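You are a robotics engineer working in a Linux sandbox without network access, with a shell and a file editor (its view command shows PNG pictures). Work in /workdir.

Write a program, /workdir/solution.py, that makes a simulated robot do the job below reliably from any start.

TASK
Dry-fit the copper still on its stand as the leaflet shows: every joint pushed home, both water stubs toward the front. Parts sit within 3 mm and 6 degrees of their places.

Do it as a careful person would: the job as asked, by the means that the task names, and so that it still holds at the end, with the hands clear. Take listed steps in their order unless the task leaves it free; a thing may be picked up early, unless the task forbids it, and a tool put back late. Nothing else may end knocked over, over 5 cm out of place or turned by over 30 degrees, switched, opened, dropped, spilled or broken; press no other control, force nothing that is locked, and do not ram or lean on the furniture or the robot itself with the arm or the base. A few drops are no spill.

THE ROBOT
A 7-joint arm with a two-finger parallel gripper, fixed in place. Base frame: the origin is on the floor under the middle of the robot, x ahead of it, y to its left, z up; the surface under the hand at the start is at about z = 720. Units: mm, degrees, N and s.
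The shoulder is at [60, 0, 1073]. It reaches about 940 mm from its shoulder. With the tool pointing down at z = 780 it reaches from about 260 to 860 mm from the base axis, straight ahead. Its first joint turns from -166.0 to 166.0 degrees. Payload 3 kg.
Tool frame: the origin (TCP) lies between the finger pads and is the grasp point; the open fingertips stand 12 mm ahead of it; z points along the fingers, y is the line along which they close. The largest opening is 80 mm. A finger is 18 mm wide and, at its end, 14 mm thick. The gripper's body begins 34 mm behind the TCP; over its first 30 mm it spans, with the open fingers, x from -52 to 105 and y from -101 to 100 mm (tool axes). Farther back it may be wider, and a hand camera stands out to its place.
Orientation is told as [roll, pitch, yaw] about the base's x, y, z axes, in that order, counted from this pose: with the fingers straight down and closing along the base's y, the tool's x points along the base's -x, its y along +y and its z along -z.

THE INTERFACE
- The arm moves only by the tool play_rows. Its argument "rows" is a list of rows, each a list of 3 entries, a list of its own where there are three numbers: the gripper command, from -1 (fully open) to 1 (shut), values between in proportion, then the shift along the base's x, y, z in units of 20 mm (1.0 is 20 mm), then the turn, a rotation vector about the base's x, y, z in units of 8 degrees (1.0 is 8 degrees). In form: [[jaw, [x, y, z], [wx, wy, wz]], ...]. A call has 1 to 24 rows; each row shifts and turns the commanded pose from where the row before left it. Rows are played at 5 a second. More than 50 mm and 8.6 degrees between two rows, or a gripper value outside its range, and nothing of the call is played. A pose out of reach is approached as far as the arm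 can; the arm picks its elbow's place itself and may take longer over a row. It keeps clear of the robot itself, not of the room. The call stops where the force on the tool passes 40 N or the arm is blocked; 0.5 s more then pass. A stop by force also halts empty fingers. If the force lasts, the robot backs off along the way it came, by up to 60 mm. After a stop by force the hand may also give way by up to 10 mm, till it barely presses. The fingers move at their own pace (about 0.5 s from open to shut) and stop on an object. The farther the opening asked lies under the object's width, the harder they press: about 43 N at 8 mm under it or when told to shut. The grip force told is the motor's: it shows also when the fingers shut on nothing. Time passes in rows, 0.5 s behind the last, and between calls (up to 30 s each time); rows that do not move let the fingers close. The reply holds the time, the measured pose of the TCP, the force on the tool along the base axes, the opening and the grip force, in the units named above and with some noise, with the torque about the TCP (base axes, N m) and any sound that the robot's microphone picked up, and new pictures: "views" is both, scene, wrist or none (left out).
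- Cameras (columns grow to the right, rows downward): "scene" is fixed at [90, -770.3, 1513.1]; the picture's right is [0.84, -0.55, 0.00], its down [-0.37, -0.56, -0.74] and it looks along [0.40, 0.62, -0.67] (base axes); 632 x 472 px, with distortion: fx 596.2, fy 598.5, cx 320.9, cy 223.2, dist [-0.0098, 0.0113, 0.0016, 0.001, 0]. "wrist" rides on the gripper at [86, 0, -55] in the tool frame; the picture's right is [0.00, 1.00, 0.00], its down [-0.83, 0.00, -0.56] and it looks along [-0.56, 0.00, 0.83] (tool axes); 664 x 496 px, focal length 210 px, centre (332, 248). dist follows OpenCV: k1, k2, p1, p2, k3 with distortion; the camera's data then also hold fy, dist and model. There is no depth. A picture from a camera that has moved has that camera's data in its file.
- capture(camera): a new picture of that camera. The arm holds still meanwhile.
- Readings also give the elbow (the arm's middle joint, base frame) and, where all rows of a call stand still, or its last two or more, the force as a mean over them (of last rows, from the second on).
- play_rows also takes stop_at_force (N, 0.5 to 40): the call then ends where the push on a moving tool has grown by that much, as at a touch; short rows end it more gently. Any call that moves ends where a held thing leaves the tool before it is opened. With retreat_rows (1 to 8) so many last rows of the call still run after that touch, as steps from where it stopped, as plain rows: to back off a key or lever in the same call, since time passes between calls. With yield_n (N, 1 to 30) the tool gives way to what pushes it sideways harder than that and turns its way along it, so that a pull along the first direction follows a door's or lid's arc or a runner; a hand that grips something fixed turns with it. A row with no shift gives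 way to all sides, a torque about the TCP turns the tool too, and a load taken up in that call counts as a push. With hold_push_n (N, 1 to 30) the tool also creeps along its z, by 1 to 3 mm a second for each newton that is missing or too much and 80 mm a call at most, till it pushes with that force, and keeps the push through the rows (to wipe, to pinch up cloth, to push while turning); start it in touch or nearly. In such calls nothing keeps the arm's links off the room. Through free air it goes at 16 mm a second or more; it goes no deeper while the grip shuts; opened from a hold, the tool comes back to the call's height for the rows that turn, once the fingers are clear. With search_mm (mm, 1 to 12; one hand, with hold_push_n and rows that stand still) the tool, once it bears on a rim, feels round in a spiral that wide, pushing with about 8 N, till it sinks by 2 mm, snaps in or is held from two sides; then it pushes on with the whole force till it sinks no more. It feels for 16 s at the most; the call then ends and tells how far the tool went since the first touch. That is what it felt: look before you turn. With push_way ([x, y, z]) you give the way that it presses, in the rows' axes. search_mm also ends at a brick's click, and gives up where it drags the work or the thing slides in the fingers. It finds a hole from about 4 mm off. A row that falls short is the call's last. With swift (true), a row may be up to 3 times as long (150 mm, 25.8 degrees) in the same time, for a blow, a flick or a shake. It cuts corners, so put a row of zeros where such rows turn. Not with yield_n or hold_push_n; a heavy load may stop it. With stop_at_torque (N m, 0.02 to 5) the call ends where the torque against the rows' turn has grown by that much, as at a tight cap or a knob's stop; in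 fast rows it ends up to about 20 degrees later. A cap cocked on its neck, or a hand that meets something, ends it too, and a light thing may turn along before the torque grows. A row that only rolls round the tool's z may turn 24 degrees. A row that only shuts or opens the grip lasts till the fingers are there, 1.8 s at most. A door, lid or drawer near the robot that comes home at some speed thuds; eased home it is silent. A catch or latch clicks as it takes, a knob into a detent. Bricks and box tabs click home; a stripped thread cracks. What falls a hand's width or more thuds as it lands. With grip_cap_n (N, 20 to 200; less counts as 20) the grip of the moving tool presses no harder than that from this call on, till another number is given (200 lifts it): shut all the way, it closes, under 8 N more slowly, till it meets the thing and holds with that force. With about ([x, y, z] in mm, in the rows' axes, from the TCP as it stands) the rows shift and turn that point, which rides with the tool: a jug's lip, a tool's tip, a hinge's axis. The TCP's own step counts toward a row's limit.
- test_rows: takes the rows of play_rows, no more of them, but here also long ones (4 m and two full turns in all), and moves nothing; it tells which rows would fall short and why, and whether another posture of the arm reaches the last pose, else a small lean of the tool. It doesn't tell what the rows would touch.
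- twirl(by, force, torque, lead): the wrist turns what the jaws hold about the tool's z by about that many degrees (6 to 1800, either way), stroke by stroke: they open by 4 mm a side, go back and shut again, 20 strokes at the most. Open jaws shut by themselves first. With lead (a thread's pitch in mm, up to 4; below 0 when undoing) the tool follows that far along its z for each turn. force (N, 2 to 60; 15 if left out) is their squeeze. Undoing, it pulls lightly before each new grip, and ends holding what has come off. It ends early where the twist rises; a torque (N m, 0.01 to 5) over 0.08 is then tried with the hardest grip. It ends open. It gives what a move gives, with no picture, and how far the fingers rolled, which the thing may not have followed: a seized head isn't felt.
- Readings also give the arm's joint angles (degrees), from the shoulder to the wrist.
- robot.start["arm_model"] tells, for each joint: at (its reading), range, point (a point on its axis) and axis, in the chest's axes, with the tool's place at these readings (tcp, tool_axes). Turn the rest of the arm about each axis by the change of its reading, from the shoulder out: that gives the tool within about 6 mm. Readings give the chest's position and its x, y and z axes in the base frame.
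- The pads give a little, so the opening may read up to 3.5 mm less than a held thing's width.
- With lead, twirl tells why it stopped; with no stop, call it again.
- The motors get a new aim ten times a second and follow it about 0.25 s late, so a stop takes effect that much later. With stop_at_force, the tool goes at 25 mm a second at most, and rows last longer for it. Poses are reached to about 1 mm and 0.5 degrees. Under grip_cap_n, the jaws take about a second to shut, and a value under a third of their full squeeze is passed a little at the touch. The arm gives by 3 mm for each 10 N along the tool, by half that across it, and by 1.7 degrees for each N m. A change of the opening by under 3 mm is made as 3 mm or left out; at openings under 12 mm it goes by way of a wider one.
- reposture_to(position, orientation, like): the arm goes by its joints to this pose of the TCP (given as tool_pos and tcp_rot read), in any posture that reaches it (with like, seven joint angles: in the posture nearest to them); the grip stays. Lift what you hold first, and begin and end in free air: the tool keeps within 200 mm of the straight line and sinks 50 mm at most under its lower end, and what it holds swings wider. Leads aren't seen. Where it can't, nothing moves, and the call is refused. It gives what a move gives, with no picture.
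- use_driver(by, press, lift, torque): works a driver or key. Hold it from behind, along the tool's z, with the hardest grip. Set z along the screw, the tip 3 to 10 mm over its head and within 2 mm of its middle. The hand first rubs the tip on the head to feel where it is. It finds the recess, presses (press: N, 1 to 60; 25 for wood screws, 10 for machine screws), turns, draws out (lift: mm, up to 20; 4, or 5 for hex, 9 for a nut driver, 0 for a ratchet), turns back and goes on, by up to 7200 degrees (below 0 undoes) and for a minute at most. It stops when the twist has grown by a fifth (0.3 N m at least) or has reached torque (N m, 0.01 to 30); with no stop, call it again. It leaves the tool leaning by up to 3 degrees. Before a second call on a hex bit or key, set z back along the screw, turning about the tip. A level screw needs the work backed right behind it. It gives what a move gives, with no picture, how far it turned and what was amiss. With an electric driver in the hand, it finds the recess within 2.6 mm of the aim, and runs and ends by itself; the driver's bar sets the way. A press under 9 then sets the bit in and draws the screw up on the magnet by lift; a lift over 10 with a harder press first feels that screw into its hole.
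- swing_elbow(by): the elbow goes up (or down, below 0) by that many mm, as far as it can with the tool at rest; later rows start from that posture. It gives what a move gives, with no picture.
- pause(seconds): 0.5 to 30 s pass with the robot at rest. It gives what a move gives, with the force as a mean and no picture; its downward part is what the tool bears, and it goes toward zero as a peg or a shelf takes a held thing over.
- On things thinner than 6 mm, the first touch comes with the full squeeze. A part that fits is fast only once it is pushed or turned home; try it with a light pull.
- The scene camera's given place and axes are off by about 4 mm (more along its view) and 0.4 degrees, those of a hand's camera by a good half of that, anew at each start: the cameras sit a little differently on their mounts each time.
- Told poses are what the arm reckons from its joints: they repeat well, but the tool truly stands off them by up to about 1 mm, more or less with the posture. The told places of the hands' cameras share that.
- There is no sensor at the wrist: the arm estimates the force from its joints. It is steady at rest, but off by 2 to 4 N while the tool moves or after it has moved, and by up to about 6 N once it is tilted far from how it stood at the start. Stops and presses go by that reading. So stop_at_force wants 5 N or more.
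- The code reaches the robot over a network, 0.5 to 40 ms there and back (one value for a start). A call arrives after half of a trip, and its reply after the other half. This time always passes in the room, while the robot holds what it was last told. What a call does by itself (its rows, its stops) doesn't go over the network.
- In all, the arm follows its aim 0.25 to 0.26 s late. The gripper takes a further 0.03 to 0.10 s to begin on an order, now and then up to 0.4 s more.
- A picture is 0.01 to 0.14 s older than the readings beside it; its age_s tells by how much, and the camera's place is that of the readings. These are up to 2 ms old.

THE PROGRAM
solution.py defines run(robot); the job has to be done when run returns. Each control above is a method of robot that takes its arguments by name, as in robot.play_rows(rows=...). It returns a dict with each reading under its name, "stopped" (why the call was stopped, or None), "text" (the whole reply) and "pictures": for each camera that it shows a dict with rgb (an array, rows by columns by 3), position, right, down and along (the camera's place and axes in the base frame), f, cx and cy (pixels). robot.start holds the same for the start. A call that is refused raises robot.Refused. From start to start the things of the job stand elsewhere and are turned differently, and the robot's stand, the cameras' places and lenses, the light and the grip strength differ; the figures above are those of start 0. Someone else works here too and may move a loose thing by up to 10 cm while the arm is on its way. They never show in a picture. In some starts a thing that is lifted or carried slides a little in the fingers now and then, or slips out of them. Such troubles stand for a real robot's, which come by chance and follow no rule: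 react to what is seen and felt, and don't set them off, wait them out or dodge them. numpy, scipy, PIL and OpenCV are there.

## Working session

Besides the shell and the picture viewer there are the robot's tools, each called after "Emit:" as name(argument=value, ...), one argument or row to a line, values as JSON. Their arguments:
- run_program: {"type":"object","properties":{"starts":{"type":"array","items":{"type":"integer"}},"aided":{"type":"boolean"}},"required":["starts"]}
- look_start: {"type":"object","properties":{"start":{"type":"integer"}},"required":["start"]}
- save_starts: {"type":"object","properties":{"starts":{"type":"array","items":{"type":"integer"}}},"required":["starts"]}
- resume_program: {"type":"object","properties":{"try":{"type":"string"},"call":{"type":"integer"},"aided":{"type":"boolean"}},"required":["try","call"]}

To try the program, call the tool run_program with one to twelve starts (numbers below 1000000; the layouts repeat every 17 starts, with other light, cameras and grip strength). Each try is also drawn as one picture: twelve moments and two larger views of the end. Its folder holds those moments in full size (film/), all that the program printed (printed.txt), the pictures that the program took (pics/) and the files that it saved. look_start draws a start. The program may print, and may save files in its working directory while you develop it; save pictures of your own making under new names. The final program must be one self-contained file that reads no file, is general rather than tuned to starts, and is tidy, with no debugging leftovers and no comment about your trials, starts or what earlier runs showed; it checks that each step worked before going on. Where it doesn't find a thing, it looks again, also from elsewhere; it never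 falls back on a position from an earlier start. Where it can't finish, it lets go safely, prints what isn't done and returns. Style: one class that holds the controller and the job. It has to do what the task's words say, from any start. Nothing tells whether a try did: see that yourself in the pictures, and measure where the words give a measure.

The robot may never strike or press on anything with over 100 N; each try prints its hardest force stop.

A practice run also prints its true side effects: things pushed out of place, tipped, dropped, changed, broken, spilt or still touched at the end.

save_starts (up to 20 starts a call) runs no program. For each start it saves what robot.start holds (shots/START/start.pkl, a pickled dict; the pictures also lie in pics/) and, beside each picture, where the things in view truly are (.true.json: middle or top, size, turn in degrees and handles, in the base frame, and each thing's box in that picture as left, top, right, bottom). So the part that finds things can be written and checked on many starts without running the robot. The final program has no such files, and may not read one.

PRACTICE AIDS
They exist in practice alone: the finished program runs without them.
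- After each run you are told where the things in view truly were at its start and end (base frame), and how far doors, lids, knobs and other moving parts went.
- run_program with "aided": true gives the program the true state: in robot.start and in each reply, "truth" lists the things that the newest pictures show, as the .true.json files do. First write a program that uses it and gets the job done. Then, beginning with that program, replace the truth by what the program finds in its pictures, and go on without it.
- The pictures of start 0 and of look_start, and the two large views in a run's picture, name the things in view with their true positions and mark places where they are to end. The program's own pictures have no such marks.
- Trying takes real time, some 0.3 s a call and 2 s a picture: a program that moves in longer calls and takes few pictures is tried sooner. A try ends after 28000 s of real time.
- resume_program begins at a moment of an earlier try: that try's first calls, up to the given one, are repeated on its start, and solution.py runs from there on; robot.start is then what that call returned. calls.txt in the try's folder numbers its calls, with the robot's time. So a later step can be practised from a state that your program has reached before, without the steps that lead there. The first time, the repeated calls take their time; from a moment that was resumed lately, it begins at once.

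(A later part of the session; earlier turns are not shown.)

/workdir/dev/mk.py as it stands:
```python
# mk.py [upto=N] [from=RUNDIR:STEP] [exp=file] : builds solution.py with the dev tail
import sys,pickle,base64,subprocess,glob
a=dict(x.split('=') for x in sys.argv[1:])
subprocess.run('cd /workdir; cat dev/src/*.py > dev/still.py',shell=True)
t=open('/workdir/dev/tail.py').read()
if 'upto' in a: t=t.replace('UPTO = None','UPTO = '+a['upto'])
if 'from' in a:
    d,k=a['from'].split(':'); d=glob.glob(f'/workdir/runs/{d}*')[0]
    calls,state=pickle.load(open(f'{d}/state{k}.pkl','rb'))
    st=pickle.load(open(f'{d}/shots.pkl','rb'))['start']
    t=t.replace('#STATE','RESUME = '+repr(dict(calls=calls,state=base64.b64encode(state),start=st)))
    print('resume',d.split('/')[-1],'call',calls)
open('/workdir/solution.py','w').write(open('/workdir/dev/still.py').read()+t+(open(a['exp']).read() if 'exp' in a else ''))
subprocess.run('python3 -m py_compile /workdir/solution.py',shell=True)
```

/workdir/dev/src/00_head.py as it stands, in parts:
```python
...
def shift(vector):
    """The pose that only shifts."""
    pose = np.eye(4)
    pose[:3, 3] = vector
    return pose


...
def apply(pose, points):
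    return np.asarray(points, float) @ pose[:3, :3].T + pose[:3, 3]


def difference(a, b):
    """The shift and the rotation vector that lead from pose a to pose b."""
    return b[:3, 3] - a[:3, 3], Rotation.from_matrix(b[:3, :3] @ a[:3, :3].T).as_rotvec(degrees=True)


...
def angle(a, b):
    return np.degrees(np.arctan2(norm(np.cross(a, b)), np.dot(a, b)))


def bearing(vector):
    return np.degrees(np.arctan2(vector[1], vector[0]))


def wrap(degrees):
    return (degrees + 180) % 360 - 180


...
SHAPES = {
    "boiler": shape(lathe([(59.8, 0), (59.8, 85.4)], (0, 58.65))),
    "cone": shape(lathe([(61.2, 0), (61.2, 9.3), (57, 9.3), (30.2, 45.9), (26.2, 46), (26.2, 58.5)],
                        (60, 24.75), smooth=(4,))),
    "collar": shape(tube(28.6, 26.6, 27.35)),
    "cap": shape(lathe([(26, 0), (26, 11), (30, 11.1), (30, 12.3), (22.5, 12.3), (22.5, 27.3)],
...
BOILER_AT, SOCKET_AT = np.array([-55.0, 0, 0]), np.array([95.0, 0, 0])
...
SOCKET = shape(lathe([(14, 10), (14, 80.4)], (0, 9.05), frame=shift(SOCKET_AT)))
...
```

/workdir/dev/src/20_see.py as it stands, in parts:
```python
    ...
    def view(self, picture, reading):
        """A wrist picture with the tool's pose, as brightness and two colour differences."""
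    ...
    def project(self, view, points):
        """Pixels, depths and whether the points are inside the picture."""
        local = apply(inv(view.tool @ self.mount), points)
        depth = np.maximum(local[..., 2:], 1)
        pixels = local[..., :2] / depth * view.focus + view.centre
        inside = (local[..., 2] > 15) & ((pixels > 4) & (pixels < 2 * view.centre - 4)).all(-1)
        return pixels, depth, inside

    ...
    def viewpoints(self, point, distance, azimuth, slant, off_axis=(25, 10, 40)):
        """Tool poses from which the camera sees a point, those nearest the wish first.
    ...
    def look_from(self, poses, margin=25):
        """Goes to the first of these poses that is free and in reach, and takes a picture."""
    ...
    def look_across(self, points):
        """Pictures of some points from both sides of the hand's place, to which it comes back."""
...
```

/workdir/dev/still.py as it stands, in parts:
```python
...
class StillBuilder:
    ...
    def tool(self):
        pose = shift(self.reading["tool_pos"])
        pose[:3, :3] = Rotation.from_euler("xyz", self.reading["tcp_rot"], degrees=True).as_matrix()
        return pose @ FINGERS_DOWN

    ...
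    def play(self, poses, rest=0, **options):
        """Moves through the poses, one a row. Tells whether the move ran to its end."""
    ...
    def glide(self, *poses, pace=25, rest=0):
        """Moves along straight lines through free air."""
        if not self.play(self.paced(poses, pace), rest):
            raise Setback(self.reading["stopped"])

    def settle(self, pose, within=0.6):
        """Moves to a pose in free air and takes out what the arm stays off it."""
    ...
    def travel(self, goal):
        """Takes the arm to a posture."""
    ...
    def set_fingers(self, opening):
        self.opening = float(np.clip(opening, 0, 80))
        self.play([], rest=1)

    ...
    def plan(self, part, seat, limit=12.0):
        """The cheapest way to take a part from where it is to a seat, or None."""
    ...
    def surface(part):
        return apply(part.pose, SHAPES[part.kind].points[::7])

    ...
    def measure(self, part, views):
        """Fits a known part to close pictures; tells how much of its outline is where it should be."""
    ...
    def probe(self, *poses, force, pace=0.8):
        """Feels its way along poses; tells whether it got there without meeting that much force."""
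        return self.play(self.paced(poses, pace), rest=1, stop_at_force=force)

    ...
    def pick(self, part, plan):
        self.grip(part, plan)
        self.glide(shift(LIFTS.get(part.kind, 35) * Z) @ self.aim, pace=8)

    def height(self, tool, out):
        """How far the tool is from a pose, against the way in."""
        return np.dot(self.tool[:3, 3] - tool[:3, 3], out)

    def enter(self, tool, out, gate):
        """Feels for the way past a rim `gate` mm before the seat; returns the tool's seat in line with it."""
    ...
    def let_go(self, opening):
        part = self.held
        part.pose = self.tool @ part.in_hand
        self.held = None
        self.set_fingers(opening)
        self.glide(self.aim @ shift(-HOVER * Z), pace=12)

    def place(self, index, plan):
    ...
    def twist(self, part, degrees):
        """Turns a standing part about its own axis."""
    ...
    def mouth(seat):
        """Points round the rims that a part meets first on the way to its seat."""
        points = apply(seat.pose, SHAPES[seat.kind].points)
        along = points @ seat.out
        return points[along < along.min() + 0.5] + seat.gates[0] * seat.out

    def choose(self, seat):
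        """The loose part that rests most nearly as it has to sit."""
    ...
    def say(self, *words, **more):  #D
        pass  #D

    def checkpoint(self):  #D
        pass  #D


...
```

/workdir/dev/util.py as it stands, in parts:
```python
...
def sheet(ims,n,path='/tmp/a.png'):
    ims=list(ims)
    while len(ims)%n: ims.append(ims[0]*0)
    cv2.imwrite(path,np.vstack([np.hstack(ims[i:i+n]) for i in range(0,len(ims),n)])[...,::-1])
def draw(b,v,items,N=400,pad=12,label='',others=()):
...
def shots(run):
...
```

```bash
cd /workdir; for s in 0 4 6; do echo == $s; sed -n '/checkpoint 8/,$p' runs/012_start$s/log.txt | cut -c1-200 | sed 's/  */ /g' | head -48; done
```

```text
== 0
[314 412s 625r v61] === checkpoint 8 F [-1. -2. 2.]
[321 440s 663r v63] measure tee 0.72 [ 0.1 0.36 -0.07] [ 0.02 0.02 -0.62] | est-true [-0.26 -0.31 -0.13] yaw -90.0/-90 tilt 180/179.9 F [-0. -2. 0.]
[327 446s 669r v63] gripped 24.80 24.60 [ 0.16 0.28 -0.22] [-0.03 0.09 -0.18] F [-1. -1. 2.]
[331 452s 693r v63] plan lower tee 4.36 [-7.61 0. 2.53] [0.95 0. 0.31] 0 F [ 1. -3. 2.]
[337 474s 712r v65] measure tee 0.69 [ 0.07 0.18 -0.14] [0.07 0. 1.06] | est-true [-0.04 -0.46 -0.16] yaw -134.0/-134 tilt 180/179.9 F [ 0. -1. 3.]
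[341 479s 717r v65] gripped 24.00 24.60 [-0.63 -0.12 -0.06] [0.05 0.03 0.02] F [ 0. -3. 3.]
[349 491s 737r v67] measure pipe 0.63 [-0. -0. 0.18] [0.01 0.01 0. ] | est-true [-0.11 -0.21 -0.25] yaw -150.0/-90 tilt 0/0.1 F [ 1. -3. 3.]
[349 491s 737r v67] held tee 0.61 [ 0.14 0.04 -0.3 ] [-0.04 -0.01 -0.06] slid 0.61 [ 0.38 0.02 -0.46] [-0.84 0.04 -0.35] F [ 1. -3. 3.]
[351 495s 744r v67] enter 233.50 [0. 0.] 229.31 [-0.06 -0.4 ] F [ 2. -2. 2.]
[353 505s 779r v67] slid 2 3.91 F [ 2. -2. 1.]
[354 507s 786r v67] push 12 -0.19 F [ 1. -4. 5.]
[361 514s 794r v69] measure tee 0.68 [-1.69 1.03 -0.64] [-1.02 -1.31 -0.35] | est-true [-0.23 -0.73 0.07] yaw 179.0/180 tilt 177/178.1 F [ 2. -2. 2.]
[361 514s 794r v69] placed lower tee [-1.65 1.06 -0.8 ] [-1.1 -1.54 -0.22] F [ 2. -2. 2.]
[361 514s 794r v69] === checkpoint 9 F [ 2. -2. 2.]
[361 514s 815r v69] plan lower water stub 2.36 [ 7.88 0. 24.39] [-0.98 0. -0.17] 315 F [ 2. -2. 2.]
[369 545s 838r v71] measure stub 0.65 [ 0.54 -0.19 -0.27] [-0. 0.14 -1.96] | est-true [ 0.15 -0.17 -0.96] yaw -90.0/1 tilt 90/89.9 F [-0. -2. 2.]
[374 551s 845r v71] gripped 14.50 15.80 [-0.28 -0.23 0.28] [ 0.1 -0.12 -0.26] F [-1. -3. 1.]
[382 560s 860r v73] measure tee 0.55 [-0.25 -0.22 0.27] [ 0.48 -0.92 -0.49] | est-true [-0.02 -0.66 0.24] yaw 179.0/179 tilt 177/177.5 F [-1. -4. 1.]
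[382 560s 860r v73] held stub 0.54 [ 0.43 0.02 -0.36] [-0.01 0.23 -0.08] slid 0.60 [ 2.13 0.12 -1.21] [-0.06 0.92 -0.24] F [-1. -4. 1.]
[387 566s 870r v73] enter 13 [0. 0.] 8.28 [-0.14 -0.09] F [-1. -3. 3.]
[388 568s 872r v73] slid 3 3.19 F [-1. -1. 3.]
[392 573s 885r v73] push 12 1.33 F [-1. -1. 5.]
[399 580s 894r v75] measure stub 0.57 [-0.95 -0.31 -0.35] [-0.09 -6.43 -3.8 ] | est-true [-0.49 -0.85 0.76] yaw -89.0/173 tilt 98/98.8 F [-0. -2. 1.]
[399 580s 894r v75] placed lower water stub [-2.33 -1.09 0.49] [-0.09 -6.43 -3.8 ] F [-0. -2. 1.]
[399 580s 894r v75] === checkpoint 10 F [-0. -2. 1.]
[399 580s 899r v75] plan water jacket 2.41 [-7.25 0. 98.38] [ 0.91 0. -0.42] 15 F [-0. -2. 1.]
[406 593s 912r v77] measure jacket 0.85 [-0.02 0.59 -0.36] [0.01 0.11 0. ] | est-true [ 0.06 -0.04 -0.18] yaw -90.0/-90 tilt 0/0.0 F [ 0. -3. 3.]
[412 600s 920r v77] gripped 21.00 22 [ 0.47 -0.45 0.6 ] [-0.11 0.43 0.09] F [ 1. -3. 5.]
[421 612s 942r v79] measure pipe 0.66 [ 0. -0. 0.13] [-0.15 -0.66 0. ] | est-true [-0.69 0.15 -0.13] yaw -152.0/-90 tilt 1/0.6 F [ 2. -2. 2.]
[421 612s 942r v79] held jacket 0.86 [-0.07 0.14 -0.12] [-0.02 0. 0.01] slid 0.86 [-0.07 0.14 -0.31] [-0.12 0.1 -0.04] F [ 2. -2. 2.]
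[423 616s 947r v79] enter 194.80 [0. 0.] 190.85 [ 0.12 -0.21] F [ 1. -3. 4.]
[425 624s 959r v79] slid 22 24.42 F [ 0. -2. 3.]
[426 626s 965r v79] enter 19 [0. 0.] 18.91 [0.1 1.83] F [ 1. -2. 9.]
[428 630s 974r v79] enter 19 [-0.5 0.87] 18.70 [-0.39 2.53] F [-1. -3. 9.]
[430 633s 981r v79] enter 19 [-0.5 -0.87] 18.92 [-0.4 0.73] F [ 1. -2. 8.]
[432 636s 988r v79] enter 19 [0.5 0.87] 18.81 [0.8 1.93] F [ 0. -2. 6.]
[434 639s 995r v79] enter 19 [ 0.5 -0.87] 18.93 [0.5 0.43] F [-0. -2. 6.]
[436 642s 1002r v79] enter 19 [-1. 0.] 18.92 [-0.2 1.33] F [ 0. -1. 6.]
[438 645s 1009r v79] enter 19 [1. 0.] 18.92 [1.7 1.32] F [-1. -3. 6.]
[440 648s 1016r v79] enter 19 [0. 1.73] 18.91 [0.61 2.33] F [ 0. -2. 6.]
[442 651s 1023r v79] enter 19 [ 0. -1.73] 18.64 [ 0.4 -1.07] F [-0. -3. 2.]
[444 654s 1029r v79] enter 19 [-1.5 0.87] 19.12 [-0.8 1.24] F [-1. -2. 4.]
[446 657s 1035r v79] enter 19 [-1.5 -0.87] 19.03 [-1. -0.06] F [ 1. -2. 3.]
[448 660s 1042r v79] enter 19 [1.5 0.87] 19.62 [2.1 1.73] F [-0. -2. 3.]
[450 663s 1047r v79] enter 19 [ 1.5 -0.87] 19.44 [1.8 0.13] F [-0. -2. 1.]
[452 666s 1052r v79] enter 19 [-1. 1.73] 19.10 [-0.59 2.33] F [-0. -4. 3.]
[454 669s 1058r v79] enter 19 [-1. -1.73] 19.84 [-0.61 -1.26] F [ 0. -3. 3.]
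[456 672s 1066r v79] enter 19 [1. 1.73] 19.72 [2. 2.13] F [ 1. -2. 3.]
== 4
[324 462s 713r v61] === checkpoint 8 F [-0. -2. 0.]
[337 497s 755r v63] measure tee 0.69 [-0.03 -0.04 -0.27] [ 0.04 0.04 -0.6 ] | est-true [ 0.27 -0.86 0.14] yaw -45.0/-45 tilt 180/180.0 F [-0. 2. -0.]
[342 504s 764r v63] gripped 24.80 24.60 [0.02 0.47 0.21] [ 0.06 -0.01 0.04] F [0. 2. 1.]
[346 511s 791r v63] plan lower tee 7.20 [-7.42 0. 2. ] [0.93 0. 0.37] 0 F [ 0. 1. -1.]
[354 537s 813r v65] measure tee 0.68 [-0.13 -0.15 0.16] [-0.04 0.04 -0.55] | est-true [ 0.39 -0.79 0.2 ] yaw -120.0/-120 tilt 180/180.0 F [ 2. 1. -0.]
[359 544s 822r v65] gripped 24.80 24.60 [ 0.2 -0.51 0.15] [ 0.17 -0.06 0.05] F [ 1. 0. -0.]
[368 557s 843r v67] measure pipe 0.78 [ 0. 0. -0.14] [-0.14 -0.05 -0. ] | est-true [ 0.78 0.04 -0.09] yaw 105.0/-45 tilt 0/0.1 F [-1. 1. 0.]
[368 557s 843r v67] held tee 0.70 [ 0.09 -0.12 -0.25] [ 0.16 -0.16 0.12] slid 0.72 [-0.74 -0.13 0.27] [-0.48 4.72 -2.49] F [-1. 1. 0.]
[370 561s 850r v67] enter 233.50 [0. 0.] 229.78 [-0.16 0.32] F [1. 2. 2.]
[372 571s 888r v67] slid 2 3.98 F [1. 1. 1.]
[373 574s 896r v67] push 12 0.18 F [-0. 1. 3.]
[380 581s 907r v69] measure tee 0.69 [ 0.28 -2.43 0.05] [2.05 0.27 0.08] | est-true [ 0.02 -0.07 0.34] yaw -135.0/-135 tilt 177/177.6 F [-1. 2. 1.]
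[380 581s 907r v69] placed lower tee [ 0.43 -2.14 0.28] [2.41 0.39 0.32] F [-1. 2. 1.]
[380 581s 907r v69] === checkpoint 9 F [-1. 2. 1.]
[380 581s 927r v69] plan lower water stub 2.11 [ 7.88 0. 24.39] [-0.98 0. -0.17] 315 F [-1. 2. 1.]
[388 612s 950r v71] measure stub 0.65 [-0.26 1. 0.11] [-0.08 0.08 -0.63] | est-true [ 1.28 0.13 -0.58] yaw -45.0/45 tilt 90/89.9 F [ 1. 1. -1.]
[392 617s 954r v71] gripped 14.70 15.80 [-0.2 0.24 0.3 ] [ 0.06 -0.06 -0.05] F [1. 2. 2.]
[399 627s 973r v73] measure tee 0.59 [ 0.07 -0.01 -0.28] [ 0.39 0.24 -0.45] | est-true [-0.06 0.16 0.05] yaw -135.0/-135 tilt 177/177.2 F [-0. -0. 0.]
[399 627s 973r v73] held stub 0.45 [ 0.36 0. -0.52] [-0. -0.21 -0.02] slid 0.58 [ 3.37 0.02 -2.07] [-0.01 1.69 -0.03] F [-0. -0. 0.]
[403 632s 983r v73] enter 13 [0. 0.] 8.37 [-0.3 0.12] F [-1. 1. -0.]
[404 634s 986r v73] slid 3 3.50 F [-0. -0. 0.]
[408 638s 1000r v73] push 12 1.62 F [-2. -1. 1.]
[409 641s 1011r v73] push 22 -1.00 F [ 0. -1. 1.]
[416 648s 1019r v75] measure stub 0.45 [ 3.04 4.73 -2.15] [ 1.25 -1.24 -1.48] | est-true [6.26 5.32 0.66] yaw -44.0/-101 tilt 98/93.3 F [ 1. -0. -1.]
[416 648s 1019r v75] placed lower water stub [ 3.64 5.48 -1.74] [ 1.25 -1.24 -1.48] F [ 1. -0. -1.]
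[416 648s 1019r v75] === checkpoint 10 F [ 1. -0. -1.]
[416 648s 1023r v75] plan water jacket 2.45 [ 0. 0. 95.] [ 0.95 0. -0.31] 0 F [ 1. -0. -1.]
[422 662s 1036r v77] measure jacket 0.83 [-0.43 0.36 0.15] [-0.03 0.02 0. ] | est-true [ 0.19 -0.39 0.69] yaw -45.0/-45 tilt 0/0.1 F [1. 2. 2.]
[426 667s 1041r v77] gripped 21.20 22 [-0.25 -0.33 -0.09] [ 0.13 -0.1 0.16] F [ 2. 0. -0.]
[434 679s 1064r v79] measure pipe 0.65 [ 0. -0. 0.41] [ 0.14 -0.64 -0. ] | est-true [ 0.25 -0.28 0.31] yaw 104.0/-45 tilt 1/0.7 F [ 1. 1. -0.]
[434 679s 1064r v79] held jacket 0.83 [-0.11 -0.12 -0.03] [ 0.03 0.06 -0.09] slid 0.83 [-0.12 -0.14 -0.27] [ 0.03 0.21 -0.11] F [ 1. 1. -0.]
[436 683s 1069r v79] enter 194.80 [0. 0.] 190.76 [ 0.09 -0.34] F [-0. 1. 1.]
[438 691s 1081r v79] slid 22 23.83 F [-0. 2. 0.]
[439 693s 1087r v79] enter 19 [0. 0.] 19.03 [-0.13 1.57] F [0. 3. 5.]
[441 696s 1096r v79] enter 19 [-0.5 0.87] 19.02 [-0.63 2.27] F [2. 2. 4.]
[443 700s 1103r v79] enter 19 [-0.5 -0.87] 16.95 [-0.93 -0.16] F [0. 2. 1.]
[445 703s 1111r v79] enter 19 [0.5 0.87] 18.92 [0.67 1.97] F [0. 3. 6.]
[447 706s 1119r v79] enter 19 [ 0.5 -0.87] 19.34 [0.67 0.67] F [0. 3. 6.]
[449 709s 1127r v79] enter 19 [-1. 0.] 18.73 [-1.33 1.46] F [-1. 2. 2.]
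[451 712s 1136r v79] enter 19 [1. 0.] 19.33 [1.07 0.77] F [1. 2. 3.]
[453 715s 1144r v79] enter 19 [0. 1.73] 19.22 [-0.03 2.37] F [1. 1. 2.]
[455 718s 1153r v79] enter 19 [ 0. -1.73] 18.26 [ 0.17 -1.14] F [-0. 1. 1.]
[457 721s 1161r v79] enter 19 [-1.5 0.87] 19.43 [-2.03 1.47] F [0. 1. 2.]
[459 724s 1166r v79] enter 19 [-1.5 -0.87] 19.45 [-1.43 -0.13] F [-0. 2. 0.]
[461 728s 1169r v79] enter 19 [1.5 0.87] 19.33 [1.37 0.87] F [-0. 1. 1.]
[463 731s 1176r v79] enter 19 [ 1.5 -0.87] 19.55 [ 0.97 -0.42] F [-0. 3. 0.]
[465 734s 1182r v79] enter 19 [-1. 1.73] 19.62 [-0.83 1.67] F [1. 1. 0.]
[467 737s 1189r v79] enter 19 [-1. -1.73] 19.56 [-0.93 -1.53] F [1. 1. 0.]
== 6
[321 444s 684r v61] === checkpoint 8 F [ 1. 1. -0.]
[321 444s 699r v61] plan lower tee 6.07 [-7.42 0. 2. ] [0.93 0. 0.37] 0 F [ 1. 1. -0.]
[330 470s 721r v63] measure tee 0.56 [-0.09 0.34 -0.07] [ 0. 0.06 -1.83] | est-true [-0.29 -0.15 -0.36] yaw -90.0/-90 tilt 180/179.9 F [2. 1. 0.]
[330 470s 721r v63] is_gone? stub 0.36 2 F [2. 1. 0.]
[335 476s 727r v63] gripped 24.20 24.60 [ 0.31 -0.22 0.22] [ 0.01 -0.04 0.01] F [1. 0. 0.]
[343 489s 749r v65] measure pipe 0.51 [-0. -0. 0.28] [-0.07 -0.03 0. ] | est-true [ 0.04 0.46 -0.45] yaw 150.0/-90 tilt 0/0.2 F [ 1. -0. -1.]
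[343 489s 749r v65] held tee 0.74 [ 0.03 -0.04 -0.43] [-0.05 0.22 -0.15] slid 0.89 [-1.02 -0.11 0.17] [ 0.05 7.67 -0.15] F [ 1. -0. -1.]
[345 493s 757r v65] enter 233.50 [0. 0.] 232.75 [0.11 0.43] F [-0. 2. 0.]
[347 496s 763r v65] enter 233.50 [-0.5 0.87] 232.74 [-1.09 1.23] F [1. 1. 1.]
[349 499s 770r v65] enter 233.50 [-0.5 -0.87] 232.74 [-0.7 -0.27] F [1. 1. 1.]
[351 502s 777r v65] enter 233.50 [0.5 0.87] 232.65 [0.01 1.13] F [0. 2. 1.]
[353 505s 784r v65] enter 233.50 [ 0.5 -0.87] 232.75 [ 0.1 -0.27] F [0. 0. 1.]
[355 508s 790r v65] enter 233.50 [-1. 0.] 232.64 [-1.39 1.23] F [0. 1. 1.]
[357 511s 797r v65] enter 233.50 [1. 0.] 232.75 [-0.09 1.03] F [1. 1. 2.]
[359 514s 803r v65] enter 233.50 [0. 1.73] 233.04 [-0.89 3.43] F [0. 1. 2.]
[361 516s 811r v65] enter 233.50 [ 0. -1.73] 232.64 [-1.29 0.13] F [0. 1. 1.]
[363 519s 818r v65] enter 233.50 [-1.5 0.87] 232.84 [-2.19 2.43] F [-0. 2. 2.]
[365 522s 824r v65] enter 233.50 [-1.5 -0.87] 232.84 [-2.59 0.83] F [0. 1. 1.]
[367 525s 831r v65] enter 233.50 [1.5 0.87] 232.85 [-0.09 2.43] F [ 1. 1. -0.]
[369 528s 838r v65] enter 233.50 [ 1.5 -0.87] 232.85 [-0.09 0.73] F [1. 2. 1.]
[371 531s 845r v65] enter 233.50 [-1. 1.73] 232.74 [-2.79 2.93] F [1. 1. 1.]
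[373 534s 851r v65] enter 233.50 [-1. -1.73] 232.84 [-2.99 0.33] F [-0. 1. 0.]
[375 537s 858r v65] enter 233.50 [1. 1.73] 232.94 [-1.39 3.53] F [1. 1. 0.]
[377 540s 865r v65] enter 233.50 [ 1. -1.73] 232.54 [-1.49 0.83] F [1. 1. 1.]
[379 543s 872r v65] enter 233.50 [-2. 0.] 232.73 [-4.39 2.94] F [1. 1. 1.]
[381 546s 879r v65] enter 233.50 [2. 0.] 232.84 [-1.19 2.73] F [1. 1. 1.]
[383 549s 886r v65] enter 233.50 [-0.5 2.6] 232.73 [-3.98 4.94] F [1. 1. 1.]
[385 552s 893r v65] enter 233.50 [0.5 2.6] 232.84 [-2.98 5.53] F [1. 0. 1.]
[387 555s 900r v65] enter 233.50 [-0.5 -2.6] 232.63 [-4.19 1.54] F [1. 0. 1.]
[389 558s 907r v65] enter 233.50 [ 0.5 -2.6] 232.54 [-3.09 1.83] F [1. 0. 0.]
[391 561s 914r v65] enter 233.50 [-2. 1.73] 232.73 [-5.98 6.34] F [1. 0. 0.]
[393 564s 920r v65] enter 233.50 [-2. -1.73] 232.73 [-6.49 3.25] F [ 1. -0. 1.]
[395 567s 927r v65] enter 233.50 [2. 1.73] 232.83 [-3.28 6.54] F [1. 1. 0.]
[397 570s 934r v65] enter 233.50 [ 2. -1.73] 232.74 [-3.08 3.63] F [1. 2. 1.]
[399 573s 942r v65] enter 233.50 [-2.5 0.87] 232.72 [-7.68 6.45] F [0. 1. 0.]
[401 576s 949r v65] enter 233.50 [-2.5 -0.87] 232.92 [-8.08 5.05] F [0. 2. 0.]
[403 578s 956r v65] enter 233.50 [2.5 0.87] 233.03 [-3.97 7.24] F [-0. 0. -0.]
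[405 581s 964r v65] enter 233.50 [ 2.5 -0.87] 232.73 [-4.18 5.34] F [-1. -0. 0.]
[407 584s 970r v65] enter 233.50 [-1.5 2.6] 232.52 [-7.07 8.65] F [ 0. 1. -1.]
[409 587s 977r v65] enter 233.50 [-1.5 -2.6] 232.72 [-7.78 4.25] F [1. 0. 1.]
[411 590s 983r v65] enter 233.50 [1.5 2.6] 232.63 [-5.67 9.14] F [1. 0. 0.]
[413 593s 991r v65] enter 233.50 [ 1.5 -2.6] 232.73 [-6.18 4.94] F [1. 2. 1.]
[415 596s 996r v65] enter 233.50 [-3. 0.] 229.21 [-10.16 7.05] F [-0. 2. -0.]
[416 600s 1005r v65] slid 2 174.51 F [ 2. -2. -1.]
[424 641s 1144r v65] push 12 -8.01 F [ 4. -10. 3.]
[431 648s 1155r v67] measure tee 0.14 [ 0.19 -2.8 -2.69] [-1.21 0.38 1.29] | est-true [ 5.82 57.88 86.14] yaw 160.0/-179 tilt 91/176.2 F [ 1. 0. -0.]
[431 648s 1155r v67] placed lower tee [ 7.87 -15.7 -7.61] [ 1.64 -4.11 -0.35] F [ 1. 0. -0.]
[431 648s 1155r v67] === checkpoint 9 F [ 1. 0. -0.]
```

```bash
cd /workdir
cat > /tmp/c.py <<'E'
import sys; sys.path.insert(0,'/workdir/dev')
from util import *
ims=[]
for run,idx in (('012_start6',(63,)),('012_start4',(65,)),('012_start0',(65,))):
  b,at,S=shots(run)
  for i in idx:
    v=at(i); r=Record(**vars(v)|dict(tool=np.eye(4),held=[]))
    ims.append(draw(b,r,[(SHAPES['tee'],b.held.in_hand)],N=480,pad=40,label=run))
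    print([ (t['centre'],t['tilt'],t['yaw']) for t in S[i]['truth'] if 'tee' in t['name']], angle((v.tool@b.held.in_hand)[:3,2],Z))
for run,i in (('012_start0',72),('012_start0',74),('012_start4',74)):
    b,at,S=shots(run); v=at(i+2); v=b.view(S[i]['pic'],S[i]['reading'])
    ims.append(draw(b,v,[(SHAPES['tee'],b.fitted[8].pose),(SOCKET,b.kit)],N=480,pad=30))
sheet(ims,3)
E
python3 /tmp/c.py
```

```text
[([517.0, -154.0, 1112.0], 180, -180.0), ([660.0, -359.0, 739.0], 92, -96.0)] 179.78417642046682
[([472.0, 326.0, 1112.0], 180, -135.0), ([591.0, 214.0, 761.0], 0, 23.0)] 179.7568904781706
[([449.0, -243.0, 1108.0], 179, 180.0), ([589.0, -544.0, 749.0], 0, -28.0)] 179.8360374501108
```

View /tmp/a.png

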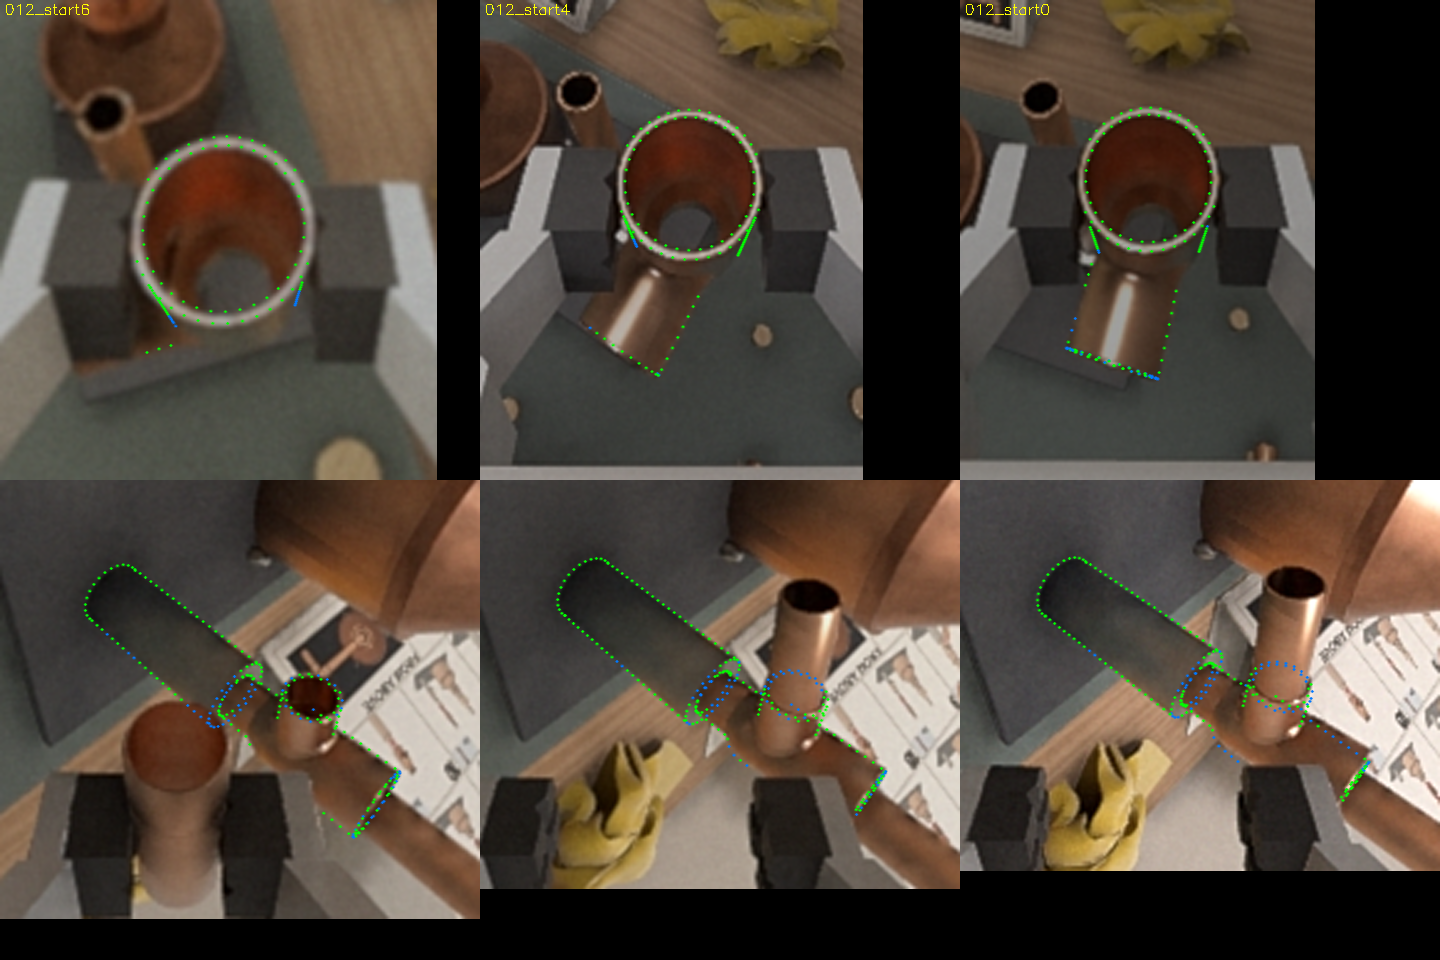

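```bash
cd /workdir; cat > /tmp/e1.py <<'E'


def experiment(b):
    seat = b.seat(8); part = b.choose(seat); plan = b.plan(part, seat)
    if plan.spin:
        b.twist(part, -wrap(plan.spin)); plan = b.plan(part, seat)
    b.pick(part, plan); b.travel(plan.place.joints)
    views = b.look_across(b.mouth(seat)); b.measure(b.fitted[7], views)
    seat = b.seat(8); tool = seat.pose @ inv(part.in_hand)
    def e(name): b.say(name, "h", b.height(tool, Z), "tool-aim", *difference(b.aim, b.tool), "tool-seat", (b.tool - tool)[:2, 3])
    b.settle(shift(Z * 237.5) @ tool); e("settled")
    tool = b.enter(tool, Z, 233.5); e("entered")
    b.probe(shift(Z * 120) @ tool, force=10, pace=5); e("probe5")
    b.play([], rest=2); e("rest")
    b.glide(shift(Z * 60) @ tool, pace=5, rest=1); e("glide5")
    b.probe(shift(Z * 20) @ tool, force=10, pace=4); e("probe4")
    b.probe(shift(Z * 4) @ tool, force=10, pace=2); e("probe2")
    b.settle(shift(Z * 3) @ tool, within=0.4); e("settled")
    b.glide(shift(Z * 0.2) @ tool, pace=1, rest=1); e("down")
    grip = b.aim
    b.let_go(plan.hold.opening); part.placed = True
    b.measure(part, b.look_across(b.surface(part))); b.say("tee", *difference(seat.pose, part.pose))
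    b.robot.pause(seconds=3)
    b.measure(part, b.look_across(b.surface(part))); b.say("tee", *difference(seat.pose, part.pose))
    b.glide(grip, pace=8); b.settle(grip); b.set_fingers(0); e("regripped")
    for i in range(4):
        b.probe(shift(-6 * Z) @ tool, force=10, pace=1); e("pushed"); b.say(b.reading["text"].replace("\n", "; ")[-260:])
        b.glide(shift(3 * Z) @ tool, pace=2, rest=1); e("lifted")
    b.glide(shift(Z * 0.2) @ tool, pace=1, rest=1)
    b.set_fingers(plan.hold.opening); b.glide(b.aim @ shift(-50 * Z), pace=12)
    b.measure(part, b.look_across(b.surface(part))); b.say("tee", *difference(seat.pose, part.pose))
    b.fitted[8] = part
    top, back = apply(b.kit, SOCKET_AT + 85 * Z), bearing(b.kit[:3, 1])
    for way in (0, 70):
        b.look_from(b.viewpoints(top, 100, back + way, 88, (34, 25, 45)), margin=12)
    b.checkpoint()
E
python3 dev/mk.py from=012_start0:8 exp=/tmp/e1.py; sed -n '312,316p' runs/012_start0/calls.txt
```

```text
resume 012_start0 call 314
312 410.8 s play_rows
313 410.8 s capture
314 411.9 s play_rows
315 433.1 s play_rows
316 434.9 s play_rows
```

Emit:
resume_program(
  try="012_start0",
  call=314,
  aided=true,
)

```text
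start 0: the program ran to its end; ended at 575 s after 91 calls; force stops 0; side effects: none; picture: runs/013_start0/film.png
truly, at the start (base frame, mm): riveted copper boiler middle [579.0, 306.0, 774.0], turned 149.0 degrees; vapour cone middle [339.0, 268.0, 761.0], turned 165.0 degrees; still collar middle [565.0, 120.0, 745.0], turned -90.0 degrees; still cap middle [470.0, 120.0, 745.0], turned -90.0 degrees; column tube middle [344.0, -240.0, 772.0], turned -65.0 degrees; column reducer middle [380.0, 120.0, 766.0], turned -90.0 degrees; copper stub middle [491.0, -435.0, 755.0], turned -170.0 degrees; long condenser pipe middle [575.0, -390.0, 869.0], turned -90.0 degrees; jacket tee middle [490.0, -312.0, 761.0], turned -90.0 degrees; water jacket middle [575.0, -465.0, 792.0], turned -90.0 degrees; jacket tee middle [589.0, -544.0, 749.0], turned -28.0 degrees; copper stub middle [400.0, -335.0, 748.0], turned -90.0 degrees; copper stub middle [400.0, -405.0, 748.0], turned -90.0 degrees; swan neck middle [359.0, -20.0, 749.0], turned 75.0 degrees; still stand middle [500.0, -95.0, 772.0], turned -90.0 degrees; still kit board middle [465.0, -95.0, 751.0], turned -90.0 degrees
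truly, at the end (base frame, mm): riveted copper boiler middle [500.0, -40.0, 784.0], turned 149.0 degrees; vapour cone middle [500.0, -40.0, 848.0], turned 106.0 degrees; still collar middle [500.0, -40.0, 878.0], turned -45.0 degrees; still cap middle [500.0, -41.0, 893.0], turned 0.0 degrees; column tube middle [500.0, -41.0, 932.0], turned -110.0 degrees; column reducer middle [500.0, -41.0, 978.0], turned 165.0 degrees; copper stub middle [500.0, -41.0, 1023.0], turned -123.0 degrees; long condenser pipe middle [500.0, -190.0, 909.0], turned -150.0 degrees; jacket tee middle [494.0, -190.0, 841.0], turned -180.0 degrees; water jacket middle [575.0, -465.0, 792.0], turned -90.0 degrees; jacket tee middle [589.0, -544.0, 749.0], turned -28.0 degrees; copper stub middle [400.0, -335.0, 748.0], turned -90.0 degrees; copper stub middle [400.0, -405.0, 748.0], turned -90.0 degrees; swan neck middle [359.0, -20.0, 749.0], turned 75.0 degrees; still stand middle [500.0, -95.0, 772.0], turned -90.0 degrees; still kit board middle [465.0, -95.0, 751.0], turned -90.0 degrees
fitted 9 t 574.9 real 261 pics 14
```

```bash
cd /workdir; cat runs/013_start0/log.txt | cut -c1-330 | sed 's/  */ /g'; ls runs/013_start0/pics | tail -4; cat > /tmp/c.py <<'E'
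import sys; sys.path.insert(0,'/workdir/dev')
from util import *
ims=[]
b,at,S=shots('013')
for i in (-2,-1):
    v=at(i); c=b.project(v,apply(b.kit,[SOCKET_AT+100*Z]))[0][0].astype(int)
    ims.append(cv2.resize(np.clip(v.rgb[max(0,c[1]-100):c[1]+100,c[0]-100:c[0]+100]*1.3,0,255).astype(np.uint8),(800,800),interpolation=cv2.INTER_CUBIC))
    print([ (t['name'],t['centre'],t['tilt'],t['foot_top_z'],t['size']) for t in S[i]['truth'] if 'tee' in t['name'] or 'pipe' in t['name']])
sheet(ims,2)
E
python3 /tmp/c.py
```

```text
[322 440s 40r v2] measure tee 0.72 [ 0.22 0.38 -0.07] [ 0.01 0.04 -0.73] | est-true [-0.16 -0.29 -0.12] yaw -90.0/-90 tilt 180/179.9 F [-3. -2. 2.]
[326 446s 47r v2] gripped 24.80 24.60 [-0.26 -0.03 -0.12] [0.08 0.09 0.03] F [ 0. -1. 2.]
[336 472s 88r v4] measure tee 0.68 [ 0.16 -0.14 -0.01] [ 0.09 -0.03 0.56] | est-true [-0.57 -0.97 0.07] yaw -134.0/-134 tilt 180/179.9 F [ 0. -2. 2.]
[343 480s 96r v4] gripped 24.00 24.60 [-0.28 0.3 -0.6 ] [-0.05 -0.31 -0.11] F [ 0. -2. 3.]
[351 492s 115r v6] measure pipe 0.66 [-0. -0. 0.16] [ 0.01 0.03 -0. ] | est-true [-0.06 -0.22 -0.27] yaw -150.0/-90 tilt 0/0.1 F [ 0. -2. 3.]
[352 493s 117r v6] settled h 237.53 tool-aim [-0.47 0.28 0.03] [-0.1 0.12 0.05] tool-seat [-0.47 0.28] F [ 2. -3. 2.]
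[353 496s 121r v6] enter 233.50 [0. 0.] 229.43 [ 0.28 -0.03] F [ 1. -2. 1.]
[353 496s 121r v6] entered h 229.43 tool-aim [0.03 0.28 0.43] [-0.07 0.12 0.15] tool-seat [0.03 0.28] F [ 1. -2. 1.]
[354 501s 135r v6] probe5 h 119.63 tool-aim [-0.07 -0.32 -0.37] [-0.1 0.12 0.05] tool-seat [-0.07 -0.32] F [ 2. -2. 2.]
[355 502s 137r v6] rest h 119.73 tool-aim [-0.07 -0.22 -0.27] [-0.1 0.12 0.15] tool-seat [-0.07 -0.22] F [ 1. -2. 2.]
[356 505s 145r v6] glide5 h 59.23 tool-aim [-0.07 -0.02 -0.77] [-0.1 0.12 0.05] tool-seat [-0.07 -0.02] F [ 2. -1. 2.]
[357 508s 153r v6] probe4 h 20.33 tool-aim [ 0.53 -0.22 0.33] [-0.1 0.12 0.05] tool-seat [ 0.53 -0.22] F [ 1. -2. 2.]
[358 511s 158r v6] probe2 h 3.43 tool-aim [ 0.23 -0.02 -0.57] [-0.1 0.12 0.15] tool-seat [ 0.23 -0.02] F [ 1. -4. 3.]
[362 514s 168r v6] settled h 3.03 tool-aim [ 0.12 -0.18 0.22] [0.04 0.17 0.15] tool-seat [0.13 0.38] F [ 3. -2. 1.]
[363 516s 172r v6] down h 0.23 tool-aim [-0.37 -0.42 0.03] [-0.1 0.12 0.15] tool-seat [-0.37 -0.42] F [ 1. -1. 1.]
[370 523s 181r v8] measure tee 0.66 [ 1.88 1.36 -0.31] [-0.59 1.17 1.11] | est-true [-0.47 0.19 0.12] yaw -180.0/-179 tilt 178/178.5 F [ 1. -2. 4.]
[370 523s 181r v8] tee [ 1.51 0.97 -0.1 ] [-0.7 1.29 1.27] F [ 1. -2. 4.]
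[376 531s 189r v10] measure tee 0.68 [ 0.23 -0.01 -0.54] [-0.32 0.51 -0.55] | est-true [-0.49 0.09 -0.35] yaw -180.0/-179 tilt 178/177.9 F [ 1. -1. 1.]
[376 531s 189r v10] tee [ 1.74 0.95 -0.63] [-1.01 1.8 0.72] F [ 1. -1. 1.]
[379 535s 193r v10] regripped h 0.23 tool-aim [ 0.13 -0.42 0.03] [-0.1 0.12 0.15] tool-seat [ 0.13 -0.42] F [-1. -3. 2.]
[380 536s 198r v10] pushed h 0.03 tool-aim [-0.17 -0.22 0.03] [-0.07 0.12 0.15] tool-seat [-0.17 -0.22] F [-2. -3. 2.]
[380 536s 198r v10] , -220.0]; chest position: [0.1, 0.0, 1072.9]; chest axes: [[1.0, 0.0, 0.0], [0.0, 1.0, 0.0], [0.0, 0.0, 1.0]]; stopped in row 5: the force on the tool changed by as much as was asked; the commanded pose now lies on the row's line, as far along as the tool got F [-2. -3. 2.]
[381 537s 200r v10] lifted h 2.83 tool-aim [-0.07 -0.42 -0.17] [-0.1 0.12 0.15] tool-seat [-0.07 -0.42] F [ 1. -3. 0.]
[382 539s 205r v10] pushed h 0.13 tool-aim [-0.37 -0.42 0.03] [-0.07 0.12 0.15] tool-seat [-0.37 -0.42] F [ 3. -4. 3.]
[382 539s 205r v10] , -220.0]; chest position: [0.1, 0.0, 1072.9]; chest axes: [[1.0, 0.0, 0.0], [0.0, 1.0, 0.0], [0.0, 0.0, 1.0]]; stopped in row 8: the force on the tool changed by as much as was asked; the commanded pose now lies on the row's line, as far along as the tool got F [ 3. -4. 3.]
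[383 540s 208r v10] lifted h 2.53 tool-aim [-0.17 -0.12 -0.47] [-0.1 0.12 0.15] tool-seat [-0.17 -0.12] F [ 2. -3. 1.]
[384 543s 214r v10] pushed h 0.13 tool-aim [-0.27 -0.22 0.03] [-0.1 0.12 0.15] tool-seat [-0.27 -0.22] F [ 2. -2. 2.]
[384 543s 214r v10] , -220.0]; chest position: [0.1, 0.0, 1072.9]; chest axes: [[1.0, 0.0, 0.0], [0.0, 1.0, 0.0], [0.0, 0.0, 1.0]]; stopped in row 8: the force on the tool changed by as much as was asked; the commanded pose now lies on the row's line, as far along as the tool got F [ 2. -2. 2.]
[385 544s 218r v10] lifted h 2.43 tool-aim [ 0.03 -0.42 -0.57] [-0.1 0.12 0.15] tool-seat [ 0.03 -0.42] F [ 3. -2. 2.]
[386 546s 224r v10] pushed h 0.13 tool-aim [-0.07 -0.22 0.03] [-0.07 0.12 0.15] tool-seat [-0.07 -0.22] F [ 1. -2. 3.]
[386 546s 224r v10] , -220.0]; chest position: [0.1, 0.0, 1072.9]; chest axes: [[1.0, 0.0, 0.0], [0.0, 1.0, 0.0], [0.0, 0.0, 1.0]]; stopped in row 8: the force on the tool changed by as much as was asked; the commanded pose now lies on the row's line, as far along as the tool got F [ 1. -2. 3.]
[387 547s 228r v10] lifted h 2.83 tool-aim [-0.07 -0.12 -0.17] [-0.1 0.12 0.15] tool-seat [-0.07 -0.12] F [ 2. -2. 1.]
[395 555s 241r v12] measure tee 0.66 [ 0.29 -0.53 0.28] [0.59 0.22 0.22] | est-true [-0.31 -0.18 -0.04] yaw -180.0/-179 tilt 177/177.9 F [ 2. -2. 3.]
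[395 555s 241r v12] tee [ 2.03 0.42 -0.36] [-0.42 2.02 0.95] F [ 2. -2. 3.]
[405 575s 261r v14] === checkpoint 9 F [-1. -2. 4.]
446_wrist.json
446_wrist.png
452_wrist.json
452_wrist.png
[('long condenser pipe', [500.0, -190.0, 909.0], 0, [772.0, 1046.0], [16.0, 16.0, 274.0]), ('jacket tee', [494.0, -190.0, 841.0], 177, [811.0, 871.0], [40.0, 27.0, 58.0]), ('jacket tee', [589.0, -544.0, 749.0], 0, [720.0, 778.0], [40.0, 27.0, 58.0])]
[('long condenser pipe', [500.0, -190.0, 909.0], 0, [772.0, 1046.0], [16.0, 16.0, 274.0]), ('jacket tee', [494.0, -190.0, 841.0], 177, [811.0, 871.0], [40.0, 27.0, 58.0]), ('jacket tee', [589.0, -544.0, 749.0], 0, [720.0, 778.0], [40.0, 27.0, 58.0])]
```

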